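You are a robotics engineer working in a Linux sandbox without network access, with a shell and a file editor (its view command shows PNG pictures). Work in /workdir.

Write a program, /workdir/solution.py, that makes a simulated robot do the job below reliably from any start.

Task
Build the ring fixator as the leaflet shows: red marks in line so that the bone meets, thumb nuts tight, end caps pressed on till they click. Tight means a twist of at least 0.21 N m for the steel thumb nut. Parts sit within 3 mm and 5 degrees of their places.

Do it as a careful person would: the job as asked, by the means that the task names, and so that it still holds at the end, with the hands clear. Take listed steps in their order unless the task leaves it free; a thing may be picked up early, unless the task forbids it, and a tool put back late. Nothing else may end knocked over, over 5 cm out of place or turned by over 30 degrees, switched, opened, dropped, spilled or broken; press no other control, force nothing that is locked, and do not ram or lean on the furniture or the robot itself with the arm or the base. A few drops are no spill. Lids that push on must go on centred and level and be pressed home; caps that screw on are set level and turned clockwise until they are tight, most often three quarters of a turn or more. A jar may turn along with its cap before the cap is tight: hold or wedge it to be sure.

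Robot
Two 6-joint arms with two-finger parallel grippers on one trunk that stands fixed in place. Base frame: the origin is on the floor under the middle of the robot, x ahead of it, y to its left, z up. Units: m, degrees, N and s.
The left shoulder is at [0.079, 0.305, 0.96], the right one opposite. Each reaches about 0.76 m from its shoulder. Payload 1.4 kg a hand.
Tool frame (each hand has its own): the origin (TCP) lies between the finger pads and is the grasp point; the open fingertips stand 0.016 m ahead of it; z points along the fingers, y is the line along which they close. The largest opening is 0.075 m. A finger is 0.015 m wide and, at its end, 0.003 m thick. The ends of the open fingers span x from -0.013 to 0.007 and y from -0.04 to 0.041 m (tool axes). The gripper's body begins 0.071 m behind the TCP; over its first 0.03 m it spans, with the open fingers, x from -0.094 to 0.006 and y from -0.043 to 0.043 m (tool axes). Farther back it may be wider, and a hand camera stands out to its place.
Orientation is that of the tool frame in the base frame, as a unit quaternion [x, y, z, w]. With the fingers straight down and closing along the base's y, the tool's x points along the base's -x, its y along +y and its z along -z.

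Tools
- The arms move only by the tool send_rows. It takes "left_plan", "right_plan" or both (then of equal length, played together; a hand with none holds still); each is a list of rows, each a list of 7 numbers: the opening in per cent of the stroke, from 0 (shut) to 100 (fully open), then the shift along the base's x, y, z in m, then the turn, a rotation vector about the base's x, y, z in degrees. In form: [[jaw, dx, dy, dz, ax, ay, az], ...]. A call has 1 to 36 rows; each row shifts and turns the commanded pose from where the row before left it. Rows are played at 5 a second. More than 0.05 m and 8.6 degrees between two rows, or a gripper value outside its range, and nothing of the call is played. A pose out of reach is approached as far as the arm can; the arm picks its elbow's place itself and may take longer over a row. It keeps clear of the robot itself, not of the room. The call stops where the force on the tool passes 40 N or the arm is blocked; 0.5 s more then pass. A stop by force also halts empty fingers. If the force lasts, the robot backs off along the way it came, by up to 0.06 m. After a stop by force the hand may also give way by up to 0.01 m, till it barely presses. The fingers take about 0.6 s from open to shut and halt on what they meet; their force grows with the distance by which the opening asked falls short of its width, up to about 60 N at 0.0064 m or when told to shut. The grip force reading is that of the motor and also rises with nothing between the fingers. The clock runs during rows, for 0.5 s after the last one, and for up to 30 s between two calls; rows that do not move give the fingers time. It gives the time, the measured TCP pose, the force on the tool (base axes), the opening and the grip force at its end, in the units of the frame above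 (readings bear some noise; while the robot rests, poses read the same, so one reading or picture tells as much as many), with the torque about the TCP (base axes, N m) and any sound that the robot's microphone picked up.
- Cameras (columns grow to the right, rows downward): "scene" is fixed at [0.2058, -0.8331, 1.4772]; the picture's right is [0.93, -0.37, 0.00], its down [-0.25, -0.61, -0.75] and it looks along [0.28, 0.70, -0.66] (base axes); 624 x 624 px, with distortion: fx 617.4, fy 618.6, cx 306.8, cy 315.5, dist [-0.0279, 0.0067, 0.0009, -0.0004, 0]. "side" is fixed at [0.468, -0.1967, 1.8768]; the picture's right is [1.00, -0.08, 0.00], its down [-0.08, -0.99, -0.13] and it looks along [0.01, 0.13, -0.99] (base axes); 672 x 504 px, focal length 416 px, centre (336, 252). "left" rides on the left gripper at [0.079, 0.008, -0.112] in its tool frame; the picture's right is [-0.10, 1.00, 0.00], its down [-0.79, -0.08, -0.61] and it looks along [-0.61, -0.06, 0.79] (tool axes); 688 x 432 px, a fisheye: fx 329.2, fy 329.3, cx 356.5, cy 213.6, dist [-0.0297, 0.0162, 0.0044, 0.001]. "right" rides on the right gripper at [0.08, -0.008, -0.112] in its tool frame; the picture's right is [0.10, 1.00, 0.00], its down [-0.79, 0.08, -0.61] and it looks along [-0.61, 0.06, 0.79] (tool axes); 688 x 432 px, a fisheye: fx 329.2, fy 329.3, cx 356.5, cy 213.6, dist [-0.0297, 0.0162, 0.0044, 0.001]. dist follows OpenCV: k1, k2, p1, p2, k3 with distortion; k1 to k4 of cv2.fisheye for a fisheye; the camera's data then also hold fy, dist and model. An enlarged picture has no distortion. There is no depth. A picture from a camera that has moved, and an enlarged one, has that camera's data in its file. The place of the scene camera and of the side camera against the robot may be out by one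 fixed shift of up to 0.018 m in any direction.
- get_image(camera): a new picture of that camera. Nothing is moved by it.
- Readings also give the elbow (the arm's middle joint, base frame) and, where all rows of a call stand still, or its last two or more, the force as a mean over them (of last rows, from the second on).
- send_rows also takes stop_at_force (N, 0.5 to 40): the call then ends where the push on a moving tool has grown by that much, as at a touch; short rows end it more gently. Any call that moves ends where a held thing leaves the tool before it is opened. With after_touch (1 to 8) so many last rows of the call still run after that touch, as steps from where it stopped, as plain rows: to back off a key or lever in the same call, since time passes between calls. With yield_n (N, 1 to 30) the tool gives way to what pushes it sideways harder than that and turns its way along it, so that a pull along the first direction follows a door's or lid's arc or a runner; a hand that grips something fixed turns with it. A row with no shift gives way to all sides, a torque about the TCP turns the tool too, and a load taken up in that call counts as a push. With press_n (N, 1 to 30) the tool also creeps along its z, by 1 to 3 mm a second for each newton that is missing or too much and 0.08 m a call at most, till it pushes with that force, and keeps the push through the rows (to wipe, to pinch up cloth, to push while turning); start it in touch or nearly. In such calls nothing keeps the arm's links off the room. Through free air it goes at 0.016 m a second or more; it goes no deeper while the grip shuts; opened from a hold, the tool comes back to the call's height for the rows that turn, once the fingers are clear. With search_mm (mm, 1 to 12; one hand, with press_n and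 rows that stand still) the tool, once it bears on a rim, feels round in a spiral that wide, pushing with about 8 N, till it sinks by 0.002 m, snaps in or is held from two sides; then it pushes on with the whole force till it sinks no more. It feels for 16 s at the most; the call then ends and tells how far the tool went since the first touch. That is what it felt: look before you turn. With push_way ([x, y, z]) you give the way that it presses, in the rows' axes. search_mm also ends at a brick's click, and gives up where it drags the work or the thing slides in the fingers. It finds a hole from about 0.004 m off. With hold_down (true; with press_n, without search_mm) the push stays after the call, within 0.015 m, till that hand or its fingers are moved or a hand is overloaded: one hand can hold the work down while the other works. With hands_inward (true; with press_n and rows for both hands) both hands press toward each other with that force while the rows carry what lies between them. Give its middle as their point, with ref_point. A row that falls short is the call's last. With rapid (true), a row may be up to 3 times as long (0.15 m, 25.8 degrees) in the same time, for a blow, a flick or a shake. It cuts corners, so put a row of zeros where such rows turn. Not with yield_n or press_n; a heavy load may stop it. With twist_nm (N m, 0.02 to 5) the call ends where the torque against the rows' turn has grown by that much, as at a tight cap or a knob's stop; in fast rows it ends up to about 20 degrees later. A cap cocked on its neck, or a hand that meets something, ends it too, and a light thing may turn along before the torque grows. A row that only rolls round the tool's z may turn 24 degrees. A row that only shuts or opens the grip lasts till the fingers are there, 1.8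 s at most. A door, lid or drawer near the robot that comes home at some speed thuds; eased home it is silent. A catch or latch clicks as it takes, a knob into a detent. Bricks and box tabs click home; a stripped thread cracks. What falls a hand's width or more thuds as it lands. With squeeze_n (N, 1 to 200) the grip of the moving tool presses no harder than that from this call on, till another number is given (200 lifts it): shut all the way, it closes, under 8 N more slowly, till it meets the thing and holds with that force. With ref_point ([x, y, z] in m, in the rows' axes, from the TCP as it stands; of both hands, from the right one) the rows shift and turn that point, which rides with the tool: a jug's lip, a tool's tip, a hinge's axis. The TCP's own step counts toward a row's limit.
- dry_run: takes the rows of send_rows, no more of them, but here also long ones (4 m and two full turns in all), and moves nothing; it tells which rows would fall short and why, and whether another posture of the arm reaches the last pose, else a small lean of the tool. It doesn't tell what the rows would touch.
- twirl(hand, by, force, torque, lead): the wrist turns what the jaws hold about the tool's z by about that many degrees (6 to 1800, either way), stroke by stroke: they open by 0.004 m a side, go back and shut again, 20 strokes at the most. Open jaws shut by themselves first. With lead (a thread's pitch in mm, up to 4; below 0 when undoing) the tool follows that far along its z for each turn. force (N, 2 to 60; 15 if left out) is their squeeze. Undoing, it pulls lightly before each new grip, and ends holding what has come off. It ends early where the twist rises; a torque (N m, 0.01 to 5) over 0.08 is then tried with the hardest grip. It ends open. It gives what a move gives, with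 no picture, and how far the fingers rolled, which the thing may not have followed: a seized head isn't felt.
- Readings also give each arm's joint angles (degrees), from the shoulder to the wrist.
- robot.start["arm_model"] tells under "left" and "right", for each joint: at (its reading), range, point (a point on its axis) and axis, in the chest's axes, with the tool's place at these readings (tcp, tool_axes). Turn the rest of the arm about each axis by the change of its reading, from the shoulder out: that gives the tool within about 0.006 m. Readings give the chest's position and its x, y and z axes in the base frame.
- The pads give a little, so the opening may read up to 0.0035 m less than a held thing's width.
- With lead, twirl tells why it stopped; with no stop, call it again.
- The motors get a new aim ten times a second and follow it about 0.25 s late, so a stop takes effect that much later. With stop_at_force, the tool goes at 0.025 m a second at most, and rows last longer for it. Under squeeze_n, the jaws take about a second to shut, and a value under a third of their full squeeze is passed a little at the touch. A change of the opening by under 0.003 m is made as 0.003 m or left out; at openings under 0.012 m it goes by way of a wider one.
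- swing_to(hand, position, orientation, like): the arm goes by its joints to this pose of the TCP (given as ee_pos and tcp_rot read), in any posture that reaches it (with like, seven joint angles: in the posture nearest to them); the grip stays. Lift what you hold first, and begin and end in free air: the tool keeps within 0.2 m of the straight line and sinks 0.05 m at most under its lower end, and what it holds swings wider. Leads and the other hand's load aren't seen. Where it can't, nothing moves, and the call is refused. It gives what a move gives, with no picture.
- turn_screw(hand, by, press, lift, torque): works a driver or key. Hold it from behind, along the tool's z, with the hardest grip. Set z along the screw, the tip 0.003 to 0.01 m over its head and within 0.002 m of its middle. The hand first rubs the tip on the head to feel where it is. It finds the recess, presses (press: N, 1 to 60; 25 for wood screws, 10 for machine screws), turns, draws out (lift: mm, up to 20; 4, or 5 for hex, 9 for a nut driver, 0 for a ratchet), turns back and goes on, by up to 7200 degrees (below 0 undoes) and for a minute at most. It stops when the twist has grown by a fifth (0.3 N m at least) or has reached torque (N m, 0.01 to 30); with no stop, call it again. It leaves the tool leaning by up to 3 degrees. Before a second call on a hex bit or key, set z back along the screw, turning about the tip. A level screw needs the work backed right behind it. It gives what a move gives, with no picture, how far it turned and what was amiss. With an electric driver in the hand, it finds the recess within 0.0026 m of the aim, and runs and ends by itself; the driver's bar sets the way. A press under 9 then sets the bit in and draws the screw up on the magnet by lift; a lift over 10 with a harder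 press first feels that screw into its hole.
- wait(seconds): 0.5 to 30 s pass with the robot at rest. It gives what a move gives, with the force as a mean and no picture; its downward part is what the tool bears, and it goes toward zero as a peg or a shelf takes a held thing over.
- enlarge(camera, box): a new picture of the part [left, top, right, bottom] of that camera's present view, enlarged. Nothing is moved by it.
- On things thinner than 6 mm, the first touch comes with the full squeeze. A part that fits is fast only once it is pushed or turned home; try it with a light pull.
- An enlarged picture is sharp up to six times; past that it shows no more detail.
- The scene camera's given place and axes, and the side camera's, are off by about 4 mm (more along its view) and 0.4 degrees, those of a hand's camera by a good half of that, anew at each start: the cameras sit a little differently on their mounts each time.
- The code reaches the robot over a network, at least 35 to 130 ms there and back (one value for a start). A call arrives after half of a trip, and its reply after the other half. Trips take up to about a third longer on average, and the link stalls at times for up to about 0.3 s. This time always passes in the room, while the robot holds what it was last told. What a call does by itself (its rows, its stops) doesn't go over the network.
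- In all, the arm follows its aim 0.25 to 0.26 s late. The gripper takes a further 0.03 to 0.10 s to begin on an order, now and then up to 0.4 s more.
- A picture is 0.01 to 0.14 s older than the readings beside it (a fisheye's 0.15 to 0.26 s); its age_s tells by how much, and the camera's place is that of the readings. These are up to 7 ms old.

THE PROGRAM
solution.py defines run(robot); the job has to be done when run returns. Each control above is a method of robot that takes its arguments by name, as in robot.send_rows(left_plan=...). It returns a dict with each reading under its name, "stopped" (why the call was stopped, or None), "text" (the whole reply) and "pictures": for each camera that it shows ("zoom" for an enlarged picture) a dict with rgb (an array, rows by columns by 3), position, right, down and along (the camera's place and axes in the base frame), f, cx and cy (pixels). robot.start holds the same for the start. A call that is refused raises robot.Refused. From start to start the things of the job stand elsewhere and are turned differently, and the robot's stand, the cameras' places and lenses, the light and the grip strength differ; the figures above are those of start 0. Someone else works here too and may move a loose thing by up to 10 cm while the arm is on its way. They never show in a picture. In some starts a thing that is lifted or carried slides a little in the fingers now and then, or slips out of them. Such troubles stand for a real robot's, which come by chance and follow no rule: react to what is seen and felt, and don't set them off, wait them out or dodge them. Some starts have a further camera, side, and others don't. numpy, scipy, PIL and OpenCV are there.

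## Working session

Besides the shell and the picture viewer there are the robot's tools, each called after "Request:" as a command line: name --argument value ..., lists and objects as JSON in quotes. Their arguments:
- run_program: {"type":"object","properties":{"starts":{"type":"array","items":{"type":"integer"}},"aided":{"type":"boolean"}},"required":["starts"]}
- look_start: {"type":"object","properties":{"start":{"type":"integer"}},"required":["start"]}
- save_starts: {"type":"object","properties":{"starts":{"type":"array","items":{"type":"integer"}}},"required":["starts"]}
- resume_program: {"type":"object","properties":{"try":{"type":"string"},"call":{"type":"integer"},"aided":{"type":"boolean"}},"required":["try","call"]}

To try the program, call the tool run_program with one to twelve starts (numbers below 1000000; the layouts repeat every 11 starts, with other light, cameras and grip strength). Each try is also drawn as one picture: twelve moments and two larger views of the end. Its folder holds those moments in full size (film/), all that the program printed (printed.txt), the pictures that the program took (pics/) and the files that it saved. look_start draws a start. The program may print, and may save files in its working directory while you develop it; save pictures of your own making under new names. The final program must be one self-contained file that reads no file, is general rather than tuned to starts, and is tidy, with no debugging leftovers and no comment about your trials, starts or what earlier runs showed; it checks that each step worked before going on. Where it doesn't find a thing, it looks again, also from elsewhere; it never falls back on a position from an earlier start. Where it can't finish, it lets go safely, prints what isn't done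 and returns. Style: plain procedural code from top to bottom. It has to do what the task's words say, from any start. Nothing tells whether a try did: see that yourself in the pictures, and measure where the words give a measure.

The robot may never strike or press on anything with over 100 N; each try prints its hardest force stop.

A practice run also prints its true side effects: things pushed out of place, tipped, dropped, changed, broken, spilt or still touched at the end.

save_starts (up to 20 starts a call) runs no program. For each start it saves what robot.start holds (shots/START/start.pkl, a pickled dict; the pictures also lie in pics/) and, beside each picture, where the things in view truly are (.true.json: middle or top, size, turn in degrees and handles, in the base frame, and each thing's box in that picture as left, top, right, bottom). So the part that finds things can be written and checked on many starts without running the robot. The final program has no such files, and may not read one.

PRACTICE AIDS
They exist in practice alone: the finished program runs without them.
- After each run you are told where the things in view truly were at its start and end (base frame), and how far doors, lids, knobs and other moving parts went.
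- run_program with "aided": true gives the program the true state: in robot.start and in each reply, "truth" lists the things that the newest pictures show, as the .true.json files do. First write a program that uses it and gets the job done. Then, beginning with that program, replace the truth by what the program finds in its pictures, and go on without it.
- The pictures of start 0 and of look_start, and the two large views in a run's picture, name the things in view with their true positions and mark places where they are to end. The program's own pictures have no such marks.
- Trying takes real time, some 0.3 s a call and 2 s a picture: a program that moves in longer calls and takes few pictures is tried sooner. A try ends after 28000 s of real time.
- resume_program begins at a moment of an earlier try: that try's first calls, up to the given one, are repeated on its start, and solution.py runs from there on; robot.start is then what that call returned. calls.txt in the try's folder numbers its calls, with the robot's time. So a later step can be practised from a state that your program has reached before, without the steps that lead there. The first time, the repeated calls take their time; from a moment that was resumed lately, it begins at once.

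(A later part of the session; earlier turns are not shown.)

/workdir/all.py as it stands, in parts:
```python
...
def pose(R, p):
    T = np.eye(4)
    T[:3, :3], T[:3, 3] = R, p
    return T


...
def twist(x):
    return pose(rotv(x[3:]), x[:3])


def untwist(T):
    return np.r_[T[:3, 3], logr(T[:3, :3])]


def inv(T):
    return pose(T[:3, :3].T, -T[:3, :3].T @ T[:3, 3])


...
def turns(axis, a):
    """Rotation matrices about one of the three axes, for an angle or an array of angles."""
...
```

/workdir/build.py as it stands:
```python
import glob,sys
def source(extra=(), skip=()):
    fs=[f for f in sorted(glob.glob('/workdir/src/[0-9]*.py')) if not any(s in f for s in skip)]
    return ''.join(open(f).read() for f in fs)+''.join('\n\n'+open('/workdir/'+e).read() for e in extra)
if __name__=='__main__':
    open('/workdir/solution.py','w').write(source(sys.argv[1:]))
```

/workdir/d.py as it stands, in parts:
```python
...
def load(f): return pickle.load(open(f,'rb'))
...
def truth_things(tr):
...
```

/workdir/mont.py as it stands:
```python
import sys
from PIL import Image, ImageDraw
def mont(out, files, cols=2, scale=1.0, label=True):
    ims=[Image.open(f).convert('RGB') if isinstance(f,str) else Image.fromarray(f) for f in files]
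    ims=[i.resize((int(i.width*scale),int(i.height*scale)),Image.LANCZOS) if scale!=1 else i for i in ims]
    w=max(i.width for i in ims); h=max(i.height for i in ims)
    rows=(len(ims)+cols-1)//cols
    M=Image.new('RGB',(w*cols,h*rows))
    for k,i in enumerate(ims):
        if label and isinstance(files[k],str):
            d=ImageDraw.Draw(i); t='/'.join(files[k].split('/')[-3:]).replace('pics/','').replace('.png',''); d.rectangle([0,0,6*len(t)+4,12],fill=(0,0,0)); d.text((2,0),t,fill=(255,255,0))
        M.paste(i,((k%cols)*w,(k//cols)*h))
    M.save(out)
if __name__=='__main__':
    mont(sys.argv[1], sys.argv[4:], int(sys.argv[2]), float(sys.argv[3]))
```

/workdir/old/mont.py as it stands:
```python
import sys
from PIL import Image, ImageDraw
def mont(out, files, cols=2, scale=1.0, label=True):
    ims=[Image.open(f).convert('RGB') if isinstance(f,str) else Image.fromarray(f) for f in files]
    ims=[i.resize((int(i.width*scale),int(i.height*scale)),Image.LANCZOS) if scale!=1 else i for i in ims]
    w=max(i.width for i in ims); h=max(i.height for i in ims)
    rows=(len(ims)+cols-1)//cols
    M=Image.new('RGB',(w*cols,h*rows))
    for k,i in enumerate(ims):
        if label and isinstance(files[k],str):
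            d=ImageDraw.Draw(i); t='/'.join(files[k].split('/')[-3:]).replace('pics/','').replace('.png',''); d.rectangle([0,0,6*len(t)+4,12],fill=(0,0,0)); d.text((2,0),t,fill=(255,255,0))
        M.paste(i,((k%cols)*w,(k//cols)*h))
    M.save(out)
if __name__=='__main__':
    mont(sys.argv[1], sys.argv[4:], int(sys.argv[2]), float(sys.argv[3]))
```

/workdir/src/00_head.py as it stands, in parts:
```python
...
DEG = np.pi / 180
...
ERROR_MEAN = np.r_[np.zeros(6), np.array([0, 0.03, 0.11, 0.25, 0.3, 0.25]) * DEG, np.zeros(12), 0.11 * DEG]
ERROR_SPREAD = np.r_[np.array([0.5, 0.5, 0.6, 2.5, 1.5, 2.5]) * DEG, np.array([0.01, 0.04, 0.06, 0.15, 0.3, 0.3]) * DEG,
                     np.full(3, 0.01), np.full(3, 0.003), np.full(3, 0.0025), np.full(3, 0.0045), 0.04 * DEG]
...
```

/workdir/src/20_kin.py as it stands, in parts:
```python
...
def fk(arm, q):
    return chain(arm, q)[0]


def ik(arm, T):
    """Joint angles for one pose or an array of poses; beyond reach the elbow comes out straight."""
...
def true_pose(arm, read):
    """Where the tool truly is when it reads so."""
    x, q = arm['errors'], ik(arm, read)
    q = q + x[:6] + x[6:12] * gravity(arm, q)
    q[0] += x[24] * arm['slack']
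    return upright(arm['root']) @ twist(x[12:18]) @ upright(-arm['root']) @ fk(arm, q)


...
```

```bash
cd /workdir && cat > t17.py <<'E'
from d import *
import sys
D=sys.argv[1]
n,job=load(D+'/ck_cal.pkl'); B=truth_things(load(D+'/truth.pkl'))[0]
for h,arm in job['arms'].items():
    obs=arm['sightings']
    def model(read,sl,x,mode):
        T=true_pose(dict(arm,errors=x[:25],slack=sl),read); q=ik(arm,read)
        if mode=='sep': T[:3,3]+=fk(arm,q+x[25:31])[:3,3]-read[:3,3]
        if mode=='lin': T[:3,3]+=x[25:34].reshape(3,3)@(read[:3,3]-[.45,0,.95])
        if mode=='tool': T[:3,3]+=(read[:3,:3]@x[25:28])
        return T
    for mode in ('foot','sep','lin'):
        def rows(x): return np.array([untwist(inv(model(read,sl,x,mode))@B@inv(C)@inv(arm['mount']@twist(x[18:24]))) for read,sl,C in obs])
        m=np.r_[ERROR_MEAN,np.zeros(9)]; sp=np.r_[ERROR_SPREAD,[0.06]*9]
        o=least_squares(lambda x:np.r_[(rows(x)/([0.0003]*3+[0.0015]*3)).ravel(),(x-m)/sp],m,x_scale=0.001,max_nfev=10); x=o.x
        print(h,'%5s %4d'%(mode,o.cost*2),'off',(x[:6]/DEG).round(1),'foot',(x[12:15]*1000).round(0),'cam',(x[18:21]*1000).round(0),'play',(x[24]/DEG).round(2),x[25:].round(3))
        if mode=='foot' and len(sys.argv)>2:
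            for (read,sl,C),r in zip(obs,rows(x)):
                Tt=B@inv(C)@inv(arm['mount']@twist(x[18:24]))
                print('   ',(ik(arm,read)/DEG).round(0),read[:3,3].round(2),round(sl),'res',(read[:3,:3]@r[:3]*1000).round(1),(read[:3,:3]@r[3:]/DEG).round(2),'err',((Tt[:3,3]-read[:3,3])*1000).round(1))
E
python3 t17.py runs/010_start15 v | cut -c1-170; python3 t17.py runs/010_start16
```

```text
left  foot 1072 off [-0.  -0.3  0.6 -5.  -1.1 -0.4] foot [-16.  -1.   9.] cam [-0. -3.  2.] play 0.06 [0. 0. 0. 0. 0. 0. 0. 0. 0.]
    [-42.  47.  42.  77. -10. -19.] [ 0.42 -0.01  0.96] 1 res [-1.3  0.5  0.7] [-0.04 -0.13 -0.04] err [ -1.1 -10.8   5.7]
    [-39.  53.  32.  88. -19. -75.] [0.45 0.   0.95] -1 res [ 2.6  4.1 -1.3] [0.01 0.06 0.08] err [ 3.4 -7.4  3.8]
    [-46.  17. 100.  30. -25. -31.] [0.4  0.02 0.94] 1 res [-0.3 -0.6  0.2] [ 0.02  0.01 -0.04] err [-4.1 -9.8 13.2]
    [-32.  -1. 125.  10.   1.   0.] [0.39 0.09 0.94] -1 res [-0.8 -1.8 -0.3] [ 0.02  0.02 -0.04] err [-4.6 -7.5 16.5]
    [-18.  16. 101.  30.  27.  30.] [0.46 0.11 0.94] -1 res [-0.7 -1.5  0.4] [ 0.   -0.01 -0.04] err [-1.5 -4.6 12.1]
    [-24.  52.  33.  87.  22.  76.] [0.5  0.08 0.96] 1 res [ 4.8  2.3 -2.1] [0.15 0.08 0.34] err [ 7.9 -2.7  2.8]
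    [-31.  -1. 109.  45.   1.   0.] [0.35 0.12 0.97] 1 res [-0.2 -0.6 -0.5] [-0.01  0.03 -0.02] err [-0.2 -7.6 11.4]
    [-42.  26.  81.  46. -13.  -7.] [0.42 0.02 0.95] 1 res [-0.7 -1.2  0.5] [-0.01 -0.07 -0.03] err [ -2.4 -10.8  10.4]
    [-62.  24.  86.  55. -38. -50.] [ 0.32 -0.03  0.95] 1 res [-0.6 -0.5  0.3] [ 0.11 -0.07 -0.05] err [ -6.6 -14.6   8.7]
    [-3. 45. 52. 82. 45. 89.] [0.52 0.19 0.95] -1 res [-0.6 -0.3  0.4] [0.02 0.01 0.05] err [0.5 0.5 2.8]
    [-41.  25.  85.  42. -17. -25.] [0.43 0.03 0.94] 1 res [-0.1 -0.5  0.4] [-0.01  0.02 -0.05] err [-1.8 -9.5 11. ]
    [-15.  15.  91.  50.  22.  27.] [0.44 0.15 0.97] -1 res [-0.9 -1.5  0.2] [ 0.01  0.01 -0.03] err [ 0.1 -4.4  9.7]
    [-35.   9. 106.  35.  -6. -15.] [0.38 0.08 0.94] 1 res [ 0.3 -0.5 -0.1] [-0.01  0.05 -0.04] err [-0.7 -8.  12.1]
    [-56.  46.  46.  79. -32. -51.] [ 0.37 -0.06  0.95] 1 res [-1.   0.4  1. ] [ 0.05 -0.11 -0.04] err [ -4.4 -14.2   5.9]
    [-54.  16.  95.  52. -27. -59.] [0.33 0.01 0.94] -1 res [-0.8 -0.3  0.1] [ 0.03  0.04 -0.16] err [ -4.8 -13.6   9.9]
    [-8. 45. 48. 78. 27. 40.] [0.51 0.19 0.95] -1 res [ 2.   0.8 -0.3] [0.08 0.05 0.14] err [ 4.6 -0.   3.3]
    [-22.  17.  99.  29.  15.   6.] [0.46 0.1  0.94] 1 res [ 0.5 -0.4  0.2] [-0.03 -0.01  0.06] err [-0.1 -4.  12.4]
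    [-44.  -4. 119.  34. -19. -46.] [0.33 0.08 0.95] 1 res [-0.3  0.5 -0.7] [-0.03  0.13 -0.08] err [-3.  -8.9 13.7]
    [-35.  46.  38.  81.  -5. -18.] [0.45 0.03 0.98] -1 res [ 0.5  0.8 -0.1] [-0.02 -0.06 -0.02] err [ 1.7 -9.4  5.4]
    [-25.  12.  88.  55.   9.  11.] [0.4  0.12 1.  ] -1 res [-1.3 -1.1  0.1] [-0.   -0.   -0.06] err [-0.4 -7.4 10.4]
    [-44.  24.  84.  51. -21. -43.] [0.39 0.02 0.95] 1 res [-0.4  0.5  0.7] [-0.04 -0.   -0.02] err [ -2.  -10.   10.3]
    [-45.  36.  53.  81. -11. -29.] [0.37 0.01 0.99] 1 res [-0.8  0.7  0.2] [ 0.02 -0.11 -0.  ] err [ -0.8 -11.9   5.3]
left   sep 1024 off [-0.1 -0.4 -0.8 -3.4 -1.4 -0.4] foot [-17.  -0.   7.] cam [-2. -3.  3.] play 0.06 [ 0.006 -0.006  0.028 -0.033  0.016  0.039  0.     0.     0.   ]
left   lin  713 off [-0.1 -0.3  1.3 -5.5 -1.1 -0.5] foot [-15.   1.  12.] cam [-1. -3.  4.] play 0.08 [ 0.018  0.006 -0.014  0.019 -0.007  0.028 -0.005 -0.004  0.005]
right  foot  808 off [ 0.2 -0.  -1.1  4.2  0.3 -0. ] foot [ 13.  -2. -11.] cam [-1.  3. -3.] play -0.1 [0. 0. 0. 0. 0. 0. 0. 0. 0.]
    [ 24.  54.  30.  83. -21. -75.] [ 0.52 -0.07  0.96] -1 res [-5.2  2.9 -0.4] [-0.13  0.24  0.45] err [ -6.8  -3.7 -11.3]
    [ 18.  12. 105.  22. -26. -29.] [ 0.47 -0.11  0.96] 1 res [-0.6  1.4 -0.3] [-0.06 -0.07  0.19] err [  1.7  -4.3 -16.1]
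    [ 34.  -6. 128.   4.   1.   3.] [ 0.39 -0.08  0.97] -1 res [ 0.4 -1.1 -0. ] [-0.15 -0.08 -0.15] err [  4.4  -7.5 -18.8]
    [ 48.  12. 103.  25.  27.  33.] [ 0.4  -0.01  0.97] 1 res [ 0.3 -0.6 -0.1] [0.03 0.01 0.09] err [  5.4 -11.1 -15.9]
    [41. 48. 38. 80. 20. 78.] [0.45 0.02 0.97] -1 res [-0.3  2.5  0.1] [ 0.14 -0.03 -0.04] err [  0.1  -7.6 -11.8]
    [ 35.  -5. 110.  40.   1.   3.] [ 0.35 -0.1   1.  ] -1 res [-0.1  0.1 -0.4] [ 0.06 -0.06 -0.07] err [  1.2  -8.5 -14.3]
    [ 22.  20.  87.  38. -14.  -6.] [ 0.47 -0.09  0.97] -1 res [-0.4 -0.2  0.3] [ 0.04 -0.04 -0.04] err [ -0.1  -5.6 -13.7]
    [  1.  18.  92.  47. -40. -50.] [ 0.47 -0.21  0.96] -1 res [-0.2  0.1 -0.2] [ 0.1  -0.08 -0.18] err [  0.2  -0.9 -11.5]
    [63. 43. 53. 79. 44. 93.] [0.35 0.09 0.96] 1 res [ 0.8  1.  -0.5] [-0.12  0.02  0.  ] err [  7.4 -12.2 -11.1]
    [ 24.  19.  91.  34. -18. -24.] [ 0.47 -0.08  0.96] -1 res [ 0.4 -0.8 -0.1] [-0.05  0.01 -0.04] err [  1.1  -6.6 -14.7]
    [51. 11. 93. 45. 22. 30.] [ 0.35 -0.01  0.99] 1 res [-0.1  0.1 -0.3] [0.01 0.08 0.08] err [  4.4 -12.  -13.9]
    [ 30.   3. 111.  29.  -6. -13.] [ 0.4  -0.09  0.96] -1 res [ 0.1 -0.8 -0.2] [-0.02 -0.04 -0.06] err [  1.6  -8.1 -14.9]
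    [  7.  38.  59.  67. -34. -51.] [ 0.52 -0.18  0.97] -1 res [ 0.5 -0.6  0.3] [ 0.06 -0.02 -0.12] err [ -0.5  -2.6 -10. ]
    [ 10.  10. 101.  45. -29. -58.] [ 0.44 -0.18  0.96] 1 res [ 0.4 -0.5  0. ] [ 0.05 -0.05 -0.08] err [  0.9  -5.1 -12.1]
    [58. 41. 52. 72. 26. 43.] [0.35 0.08 0.97] 1 res [-0.   0.6  0.3] [-0.03  0.1   0.02] err [  5.1 -13.3 -10.7]
    [ 43.  12. 102.  24.  15.   8.] [ 0.41 -0.02  0.97] -1 res [ 0.5 -1.1 -0.2] [-0.    0.06  0.02] err [  3.7  -9.9 -16.3]
    [ 21. -10. 123.  28. -20. -45.] [ 0.38 -0.15  0.97] -1 res [ 1.1 -0.4  0. ] [-0.06 -0.14 -0.13] err [  2.4  -5.9 -15.3]
    [ 30.  38.  52.  67.  -7. -16.] [ 0.47 -0.06  0.99] 1 res [ 1.3 -1.   0.6] [ 0.02  0.11 -0.08] err [  1.3 -10.1 -11. ]
    [41.  7. 92. 49.  8. 14.] [ 0.37 -0.05  1.02] 1 res [ 0.4 -0.1 -0.4] [ 0.12  0.08 -0.02] err [  2.8 -10.9 -13.9]
    [ 20.  18.  91.  42. -22. -41.] [ 0.46 -0.12  0.96] -1 res [ 0.5 -0.9  0.4] [-0.03 -0.07 -0.06] err [  0.7  -6.1 -12.8]
    [ 19.  28.  64.  70. -13. -28.] [ 0.46 -0.15  1.  ] -1 res [ 0.2 -0.7  0.8] [ 0.08  0.02 -0.05] err [-1.2 -5.8 -9.1]
right   sep  761 off [-0.1 -0.  -0.4  3.3  0.2 -0.1] foot [ 14.  -2. -12.] cam [ 3.  3. -3.] play -0.11 [ 0.011 -0.001 -0.017  0.017  0.016 -0.102  0.     0.     0.   ]
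right   lin  610 off [-0.2 -0.6 -0.9  4.1  0.4 -0.5] foot [ 10.   3. -11.] cam [-2.  2. -2.] play -0.1 [-0.009 -0.016  0.009  0.012  0.015  0.007  0.006 -0.002  0.013]
left  foot  117 off [ 0.6  0.2 -0.   1.8  3.6 -1.4] foot [ 9.  7. -2.] cam [-1.  1. -0.] play 0.08 [0. 0. 0. 0. 0. 0. 0. 0. 0.]
left   sep  109 off [ 0.6  0.1  0.   1.7  3.6 -1.3] foot [ 9.  7. -4.] cam [-0.  0. -0.] play 0.09 [ 0.002 -0.003 -0.003  0.     0.007 -0.016  0.     0.     0.   ]
left   lin   99 off [ 0.6 -0.2  0.1  1.8  3.5 -1.3] foot [ 9.  7. -2.] cam [-1. -0.  1.] play 0.09 [ 0.003  0.003  0.003  0.003  0.005 -0.007  0.005  0.003  0.002]
right  foot   56 off [-0.4  0.3 -0.4  0.1 -0.6  3.4] foot [-2. -2. -0.] cam [-0.  0.  2.] play 0.12 [0. 0. 0. 0. 0. 0. 0. 0. 0.]
right   sep   51 off [-0.5 -0.  -0.1 -0.1 -0.6  3.3] foot [-2. -2. -1.] cam [-0. -0.  2.] play 0.12 [ 0.     0.003 -0.008  0.002 -0.005  0.001  0.     0.     0.   ]
right   lin   49 off [-0.5  0.1 -0.3  0.1 -0.5  3.3] foot [-3. -1.  0.] cam [-0. -0.  2.] play 0.12 [ 0.002 -0.004 -0.001 -0.001  0.002  0.     0.002 -0.002  0.001]
```

```bash
cd /workdir && cat > t18.py <<'E'
from d import *
import sys
D=sys.argv[1]
n,job=load(D+'/ck_cal.pkl'); B=truth_things(load(D+'/truth.pkl'))[0]
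log=load(D+'/log.pkl')
def rp(r,h): return pose(Rotation.from_quat(r[h+'_tcp_rot']).as_matrix(), r[h+'_ee_pos'])
def qd(r,h):
    q=np.radians(np.array(r[h+'_joint angles'])[[0,1,3,4,5,6]]); s=1 if h=='left' else -1
    return np.array([-s*q[0],q[1],q[2],q[3],s*(np.pi/2-q[4]),-s*q[5]])
for h,arm in job['arms'].items():
    for read,sl,C in arm['sightings'][:7]:
        n,name,kw,r=min([l for l in log if l[1]=='send_rows' and h+'_plan' in l[2]],key=lambda l:np.linalg.norm(l[3][h+'_ee_pos']-read[:3,3]))
        q=qd(r,h); print(h,n,len(kw[h+'_plan']),round(r['clock']-[l for l in log[:n-1] if 'clock' in l[3]][-1][3]['clock'],1),(q/DEG).round(1),((ik(arm,rp(r,h))-q)/DEG).round(1),((fk(arm,q)-rp(r,h))[:3,3]*1000).round(1),r[h+'_force'],r[h+'_torque'])
E
python3 t18.py runs/010_start15
```

```text
left 7 6 2.4 [-42.1  46.8  42.3  77.4 -10.1 -18.7] [-0.  -0.3  0.4 -0.2  0.1 -0.1] [ 0.5  0.2 -0.6] [-2.0, 0.9, -0.2] [-0.01, 0.0, -0.04]
left 10 12 3.6 [-39.2  53.6  32.   87.4 -19.1 -75.5] [-0.   0.2 -0.5  0.4  0.1 -0.1] [ 0.3  0.1 -0.2] [2.3, -2.8, 0.7] [-0.01, 0.02, 0.0]
left 13 10 3.3 [-45.8  17.2  99.7  30.2 -24.9 -30.6] [-0.   0.  -0.1  0.2 -0.  -0.1] [ 0.1 -0.1 -0.2] [0.6, 0.3, 0.2] [0.0, 0.03, 0.0]
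left 15 7 2.7 [-32.   -1.3 125.5   9.9   0.8   0.3] [ 0.   0.  -0.2  0.2  0.1  0. ] [-0.1  0.2 -0.6] [0.4, -0.9, -0.3] [0.01, -0.01, 0.01]
left 17 7 2.7 [-17.5  15.9 100.9  29.6  27.3  30.3] [-0.  -0.1 -0.   0.1  0.   0.1] [ 0.2  0.3 -0.9] [-0.5, 0.2, 0.0] [-0.02, -0.01, 0.0]
left 19 10 3.6 [-23.5  52.1  33.7  86.9  21.9  76.1] [-0.1 -0.3  0.4 -0.1 -0.  -0.1] [ 0.8  0.1 -0.8] [-0.7, 0.5, -0.5] [-0.01, 0.01, 0.03]
left 21 13 4.3 [-31.4  -0.6 108.7  44.8   1.3   0.3] [-0.1 -0.  -0.1  0.1 -0.1  0.1] [ 0.1  0.2 -0.4] [1.4, -0.6, 0.0] [0.0, 0.01, -0.04]
right 54 27 6.1 [ 23.9  54.2  30.   82.9 -20.6 -75.4] [-0.1 -0.   0.   0.2 -0.1 -0.1] [ 0.5  0.5 -0.2] [0.5, -0.2, 0.6] [0.0, -0.02, -0.03]
right 57 11 3.4 [ 18.   11.9 105.4  21.7 -26.2 -29.2] [-0.  -0.  -0.  -0.1 -0.   0. ] [-0.2 -0.1 -0.4] [1.3, -0.1, -0.1] [0.0, 0.04, -0.02]
right 60 7 2.6 [ 34.   -5.8 127.9   3.7   1.2   2.4] [-0.  -0.  -0.   0.1 -0.1  0. ] [ 0.3 -0.  -0.2] [0.8, 0.9, 1.1] [-0.04, 0.01, -0.04]
right 62 7 2.5 [ 48.1  11.8 103.4  24.6  26.8  33.2] [ 0.  -0.1  0.   0.  -0.1 -0. ] [ 0.4 -0.  -0.2] [-1.9, -1.0, 0.9] [0.03, 0.02, 0.01]
right 64 10 3.2 [41.3 48.3 38.  79.6 20.4 78.1] [ 0. -0. -0.  0.  0.  0.] [ 0.1 -0.2 -0.4] [0.0, -1.3, -1.0] [-0.02, -0.02, 0.0]
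right 66 13 4.2 [ 34.6  -5.5 110.3  40.4   1.5   3.4] [ 0.  -0.1 -0.1  0.1  0.1 -0. ] [ 0.2  0.1 -0.5] [-0.2, 0.6, 0.8] [-0.02, 0.0, -0.02]
right 68 7 3.1 [ 22.   20.2  87.7  37.8 -14.1  -6. ] [ 0.  -0.1 -0.1  0.1  0.1 -0. ] [-0.2  0.  -1.4] [-0.5, 0.1, -0.8] [0.0, -0.01, 0.02]
```

```bash
cd /workdir && cat > t19.py <<'E'
from d import *
import sys
D=sys.argv[1]
n,job=load(D+'/ck_cal.pkl'); B=truth_things(load(D+'/truth.pkl'))[0]
for h,arm in job['arms'].items():
    obs=arm['sightings']; use=np.array([ik(arm,o[0])[2]>60*DEG for o in obs])
    def rows(x): return np.array([untwist(inv(true_pose(dict(arm,errors=x,slack=sl),read))@B@inv(C)@inv(arm['mount']@twist(x[18:24]))) for read,sl,C in obs])
    m=ERROR_MEAN; sp=ERROR_SPREAD
    o=least_squares(lambda x:np.r_[(rows(x)[use]/([0.0003]*3+[0.0015]*3)).ravel(),(x-m)/sp],m,x_scale=0.001,max_nfev=10); x=o.x
    print(h,'%4d'%(o.cost*2),'off',(x[:6]/DEG).round(1),'foot',(x[12:15]*1000).round(0),'cam',(x[18:21]*1000).round(0),'play',(x[24]/DEG).round(2))
    for (read,sl,C),r in sorted(zip(obs,rows(x)),key=lambda o:ik(arm,o[0][0])[2])[:10]:
        H=turns(2,ik(arm,read)[0]).T@read[:3,:3]
        print('   ',(ik(arm,read)/DEG).round(0),round(sl),'res',(H@r[:3]*1000).round(1),(H@r[3:]/DEG).round(2))
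E
python3 t19.py runs/010_start15
```

```text
left   29 off [-0.1 -0.1 -0.7 -3.8 -1.1 -0.4] foot [-17.  -1.   0.] cam [0. 1. 2.] play 0.11
    [-39.  53.  32.  88. -19. -75.] -1 res [ 2.2  4.9 -2.3] [0.02 0.09 0.19]
    [-24.  52.  33.  87.  22.  76.] 1 res [ 6.2  6.6 -3.2] [0.1  0.24 0.34]
    [-35.  46.  38.  81.  -5. -18.] -1 res [ 1.1  2.1 -0.8] [ 0.02 -0.02  0.09]
    [-42.  47.  42.  77. -10. -19.] 1 res [-0.6 -0.  -0. ] [ 0.04 -0.08 -0.04]
    [-56.  46.  46.  79. -32. -51.] 1 res [ 0.2 -0.1 -0.1] [ 0.11 -0.01 -0.04]
    [-8. 45. 48. 78. 27. 40.] -1 res [ 2.9  3.1 -1.1] [0.1  0.11 0.26]
    [-3. 45. 52. 82. 45. 89.] -1 res [ 2.   1.4 -1. ] [0.07 0.06 0.14]
    [-45.  36.  53.  81. -11. -29.] 1 res [-0.2  0.  -0.1] [ 0.08 -0.07  0.01]
    [-42.  26.  81.  46. -13.  -7.] 1 res [-0.1 -0.2 -0. ] [ 0.03 -0.04 -0.03]
    [-44.  24.  84.  51. -21. -43.] 1 res [-0.3  0.   0.3] [-0.02 -0.04 -0.02]
right   88 off [ 0.  -0.2 -0.2  3.   0.2 -0.2] foot [14.  0. -3.] cam [-1. -1. -3.] play -0.04
    [ 24.  54.  30.  83. -21. -75.] -1 res [-6.7  6.9 -1.6] [0.01 0.38 0.54]
    [41. 48. 38. 80. 20. 78.] -1 res [-0.9  1.3 -0.8] [-0.07 -0.04  0.03]
    [58. 41. 52. 72. 26. 43.] 1 res [-0.1  0.4 -0.2] [-0.03  0.06  0.01]
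    [ 30.  38.  52.  67.  -7. -16.] 1 res [ 0.  -1.1 -0.1] [ 0.04  0.09 -0.13]
    [63. 43. 53. 79. 44. 93.] 1 res [-0.6  0.2 -0.7] [-0.15  0.14 -0.01]
    [  7.  38.  59.  67. -34. -51.] -1 res [-0.2 -0.3 -0. ] [ 0.02  0.06 -0.05]
    [ 19.  28.  64.  70. -13. -28.] -1 res [-0.2  0.4  0.3] [0.04 0.02 0.01]
    [ 22.  20.  87.  38. -14.  -6.] -1 res [-0.   0.1  0.3] [-0.   -0.03 -0.  ]
    [ 20.  18.  91.  42. -22. -41.] -1 res [-0.1 -0.1  0.3] [-0.04  0.    0.01]
    [ 24.  19.  91.  34. -18. -24.] -1 res [ 0.1 -0.1 -0.1] [-0.04  0.07  0.02]
```

```bash
cd /workdir && ls && wc -l src/* dbg.py d.py && cat src/00_head.py src/10_geom.py src/20_kin.py
```

```text
all.py
build.py
cam.py
d.py
dbg.py
dev.py
e1.py
e2.py
e3.py
e4.py
e5.py
e6.py
e7.py
kin.py
models.py
mont.py
old
pics
runs
shots
solution.py
src
start0
t1.py
t10.py
t11.py
t12.py
t13.py
t14.py
t15.py
t16.py
t17.py
t18.py
t19.py
t2.py
t3.py
t4.py
t5.py
t6.py
t7.py
t8.py
t9.py
tmp
vis.py
xlib.py
   49 src/00_head.py
   76 src/10_geom.py
  111 src/20_kin.py
   84 src/30_cam.py
   90 src/40_move.py
   70 src/50_plan.py
   69 src/55_models.py
  101 src/60_vis.py
  109 src/65_find.py
   47 dbg.py
   47 d.py
  853 total
"""Builds the ring fixator: spacers, rings, collars, thumb nuts and end caps, in the leaflet's order."""
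import cv2
import numpy as np
from scipy.optimize import least_squares
from scipy.spatial import ConvexHull
from scipy.spatial.transform import Rotation

DEG = np.pi / 180
UP = np.array([0.0, 0.0, 1.0])

# The arms' build (m, radians).
SHOULDER_OUT, UPPER_ARM, FOREARM, WRIST_LINK = 0.0203, 0.264, 0.252, 0.074
ELBOW_STRAIGHT = 13.65 * DEG
WRIST_TO_TCP = np.array([0.044, 0.0, 0.1664])
JOINT_RANGE = np.array([[-140, -85, 22, -87, -87, -117], [140, 115, 172, 87, 87, 117]]) * DEG
STROKE = OPEN = 0.075
GRIP_POINT = np.array([0.0, 0.0, 0.009])
# Cuts through a finger: z, x of its slanted edge and thickness, in the tool's axes.
FINGER_CUTS = ((0.016, -0.007, 0.0025), (0.0, -0.0205, 0.005), (-0.012, -0.031, 0.007), (-0.024, -0.041, 0.0125),
               (-0.035, -0.05, 0.017), (-0.045, -0.067, 0.021), (-0.058, -0.095, 0.028))
# What is to be expected of the readings' errors: joint offsets, joint give per N m, the arm's footing, the camera's, and
# the slack in the first joint.
ERROR_MEAN = np.r_[np.zeros(6), np.array([0, 0.03, 0.11, 0.25, 0.3, 0.25]) * DEG, np.zeros(12), 0.11 * DEG]
ERROR_SPREAD = np.r_[np.array([0.5, 0.5, 0.6, 2.5, 1.5, 2.5]) * DEG, np.array([0.01, 0.04, 0.06, 0.15, 0.3, 0.3]) * DEG,
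                     np.full(3, 0.01), np.full(3, 0.003), np.full(3, 0.0025), np.full(3, 0.0045), 0.04 * DEG]

# The fixator. Its own axes: origin under the middle of the base plate, the red mark toward -x.
TABLE_GUESS = 0.74
ROD_TOP, ROD_R, THREAD_Z, BASE_RING_Z, RING_T, TRAY_T = 0.173, 0.00295, 0.1395, 0.028, 0.006, 0.008
RODS = np.array([[0.06, 0, 0], [-0.03, 0.05196, 0], [-0.03, -0.05196, 0]])
# Parts in the leaflet's order. A part's origin is under its middle, a ring's under the middle of its plate.
# seat: the origin's height on the fixator; grip: height and width at which it is held; hang: how far it reaches below its origin.
PARTS = {
    'short spacer': dict(r=0.008, height=0.040, seat=0.028, grip=0.031, width=0.016, hang=0),
    'blue ring': dict(r=0.07, height=0.006, seat=0.068, grip=0.024, width=0.022, hang=0.028),
    'long spacer': dict(r=0.008, height=0.055, seat=0.074, grip=0.046, width=0.016, hang=0),
    'gold ring': dict(r=0.07, height=0.006, seat=0.129, grip=0.028, width=0.03, hang=0.033),
    'collar': dict(r=0.0085, height=0.009, seat=0.135, grip=0.0105, width=0.017, hang=0),
    'thumb nut': dict(r=0.014, height=0.015, seat=0.144, grip=0.013, width=0.028, hang=0),
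    'end cap': dict(r=0.007, height=0.016, seat=0.161, grip=0.0135, width=0.014, hang=0),
}
# Looks at the base: heading off the arm's own, steepness, distance, angle below the fingers, roll (degrees and m).
CALIBRATION_VIEWS = ((0, 52, 0.33, 14, 0), (30, 48, 0.28, 12, 20), (55, 45, 0.27, 16, -15), (25, 28, 0.31, 20, 0),
                     (0, 22, 0.33, 20, 0), (-25, 28, 0.31, 20, 0), (-55, 45, 0.27, 16, 15), (-30, 48, 0.28, 12, -20),
                     (0, 62, 0.29, 10, 0), (0, 35, 0.42, 14, 0))


class Unfinished(Exception):
    """The job cannot go on."""


# ---------------------------------------------------------------- geometry

def rotv(v):
    return cv2.Rodrigues(np.asarray(v, float))[0]


def logr(R):
    return Rotation.from_matrix(R).as_rotvec()


def unit(v):
    return np.asarray(v, float) / np.linalg.norm(v)


def pose(R, p):
    T = np.eye(4)
    T[:3, :3], T[:3, 3] = R, p
    return T


def upright(p, yaw=0.0):
    return pose(rotv([0, 0, yaw]), p)


def twist(x):
    return pose(rotv(x[3:]), x[:3])


def untwist(T):
    return np.r_[T[:3, 3], logr(T[:3, :3])]


def inv(T):
    return pose(T[:3, :3].T, -T[:3, :3].T @ T[:3, 3])


def apply(T, X):
    return np.asarray(X, float) @ T[:3, :3].T + T[:3, 3]


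def shifted(T, d):
    return pose(T[:3, :3], T[:3, 3] + d)


def yaw_of(T):
    return np.arctan2(T[1, 0], T[0, 0])


def wrap(a):
    return (a + np.pi) % (2 * np.pi) - np.pi


def polar(r, a, z=0.0):
    return np.stack(np.broadcast_arrays(r * np.cos(a), r * np.sin(a), z), -1)


def turns(axis, a):
    """Rotation matrices about one of the three axes, for an angle or an array of angles."""
    a = np.asarray(a, float)
    R = np.zeros(a.shape + (3, 3))
    i, j = (axis + 1) % 3, (axis + 2) % 3
    R[..., axis, axis] = 1
    R[..., i, i] = R[..., j, j] = np.cos(a)
    R[..., j, i] = np.sin(a)
    R[..., i, j] = -np.sin(a)
    return R


def grip_pose(p, heading, tilt):
    """The tool's pose with its pads' grip point at p, the fingers swung by tilt from straight down toward heading."""
    R = turns(2, heading) @ turns(1, np.pi - tilt)
    T = np.zeros(R.shape[:-2] + (4, 4))
    T[..., :3, :3], T[..., :3, 3], T[..., 3, 3] = R, p - R @ GRIP_POINT, 1
    return T


# ---------------------------------------------------------------- the arms
# Joints are counted alike for both arms: heading, shoulder, elbow, wrist pitch, wrist yaw, roll.

def chain(arm, q):
    """The tool's pose for the joint angles q, with a point on each joint's axis and those axes."""
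    H = turns(2, q[0])
    pitches = (q[1], q[1] + q[2] - ELBOW_STRAIGHT, q[1] + q[2] + q[3])
    points = [arm['root'], arm['root'] + H[:, 0] * SHOULDER_OUT]
    for length, pitch in zip((UPPER_ARM, FOREARM, WRIST_LINK), pitches):
        points.append(points[-1] + H @ [length * np.sin(pitch), 0, length * np.cos(pitch)])
    W = H @ turns(1, pitches[2])
    R = W @ turns(0, q[4]) @ turns(2, q[5])
    axes = [UP, H[:, 1], H[:, 1], H[:, 1], W[:, 0], R[:, 2]]
    return pose(R, points[-1] + R @ WRIST_TO_TCP), np.array(points + points[-1:]), np.array(axes)


def fk(arm, q):
    return chain(arm, q)[0]


def ik(arm, T):
    """Joint angles for one pose or an array of poses; beyond reach the elbow comes out straight."""
    R = T[..., :3, :3]
    wrist = T[..., :3, 3] - R @ WRIST_TO_TCP - arm['root']
    heading = np.arctan2(wrist[..., 1], wrist[..., 0])
    R = turns(2, -heading) @ R
    pitch = np.arctan2(R[..., 0, 2], R[..., 2, 2]) % (2 * np.pi)
    out = np.hypot(wrist[..., 0], wrist[..., 1]) - SHOULDER_OUT - WRIST_LINK * np.sin(pitch)
    up = wrist[..., 2] - WRIST_LINK * np.cos(pitch)
    bend = np.arccos(np.clip((out ** 2 + up ** 2 - UPPER_ARM ** 2 - FOREARM ** 2) / (2 * UPPER_ARM * FOREARM), -1, 1))
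    shoulder = np.arctan2(out, up) - np.arctan2(FOREARM * np.sin(bend), UPPER_ARM + FOREARM * np.cos(bend))
    elbow = bend + ELBOW_STRAIGHT
    return np.stack([heading, shoulder, elbow, pitch - shoulder - elbow, -np.arcsin(np.clip(R[..., 1, 2], -1, 1)),
                     np.arctan2(R[..., 1, 0], R[..., 1, 1])], -1)


def leeway(arm, T):
    """How far (radians) the joint that is nearest to its limit stays from it at these poses."""
    q = ik(arm, T)
    return np.minimum(q - JOINT_RANGE[0], JOINT_RANGE[1] - q).min(-1)


def gravity(arm, q):
    """A rough measure (N m) of the weight that each joint bears."""
    T, points, axes = chain(arm, q)
    masses = ((points[1] + points[2]) / 2, 1.2, 1), ((points[2] + points[3]) / 2, 0.9, 2), (points[3], 0.4, 2), \
        (points[4], 0.4, 3), (apply(T, [-0.035, 0, -0.09]), 0.7, 5)
    load = np.zeros(6)
    for p, mass, last in masses:
        d = p - points[:last + 1]
        load[:last + 1] += 9.81 * mass * (axes[:last + 1, 1] * d[:, 0] - axes[:last + 1, 0] * d[:, 1])
    return load


def true_pose(arm, read):
    """Where the tool truly is when it reads so."""
    x, q = arm['errors'], ik(arm, read)
    q = q + x[:6] + x[6:12] * gravity(arm, q)
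    q[0] += x[24] * arm['slack']
    return upright(arm['root']) @ twist(x[12:18]) @ upright(-arm['root']) @ fk(arm, q)


def read_for(arm, T):
    """The reading at which the tool truly is at T."""
    read, want = T, ik(arm, T)
    for _ in range(4):
        read = fk(arm, ik(arm, read) + want - ik(arm, true_pose(arm, read)))
    return read


def mount(arm):
    """The hand camera's pose in the tool's axes."""
    return arm['mount'] @ twist(arm['errors'][18:24])


def tool(arm):
    return true_pose(arm, arm['read'])


def follow_slack(arm, read):
    """The first joint trails its motor: slack goes from -1 to 1 as the motor turns the other way."""
    heading = ik(arm, read)[0]
    arm['slack'] = np.clip(arm['slack'] - (heading - arm['heading']) / arm['errors'][24], -1, 1)
    arm['heading'] = heading


def take_readings(job, reply):
    for hand, arm in job['arms'].items():
        arm['read'] = pose(Rotation.from_quat(reply[hand + '_tcp_rot']).as_matrix(), reply[hand + '_ee_pos'])
        follow_slack(arm, arm['read'])
        arm['opening'] = reply[hand + '_opening']
        arm['force'] = np.array(reply[hand + '_force'])
        arm['torque'] = np.array(reply[hand + '_torque'])
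    return reply


def new_job(robot):
    start = robot.start
    job = dict(robot=robot, arms={}, things=[], stands=[], base=None, table=TABLE_GUESS)
    for hand, side in (('left', 1), ('right', -1)):
        points = np.array(start['arm_model'][hand]['point']) @ start['chest axes'] + start['chest position']
        job['arms'][hand] = dict(hand=hand, side=side, root=np.r_[points[0, :2], points[1, 2]], jaw=OPEN, held=None,
                                 errors=ERROR_MEAN.copy(), trim=np.zeros(3), load_depth=0.0, doubt=0.035, slack=0.0, heading=0.0,
                                 lens=start['pictures'][hand])
    take_readings(job, start)
    for arm in job['arms'].values():
        arm['aim'] = arm['read']
        arm['mount'] = inv(arm['read']) @ camera_pose(arm['lens'])
    return job
```

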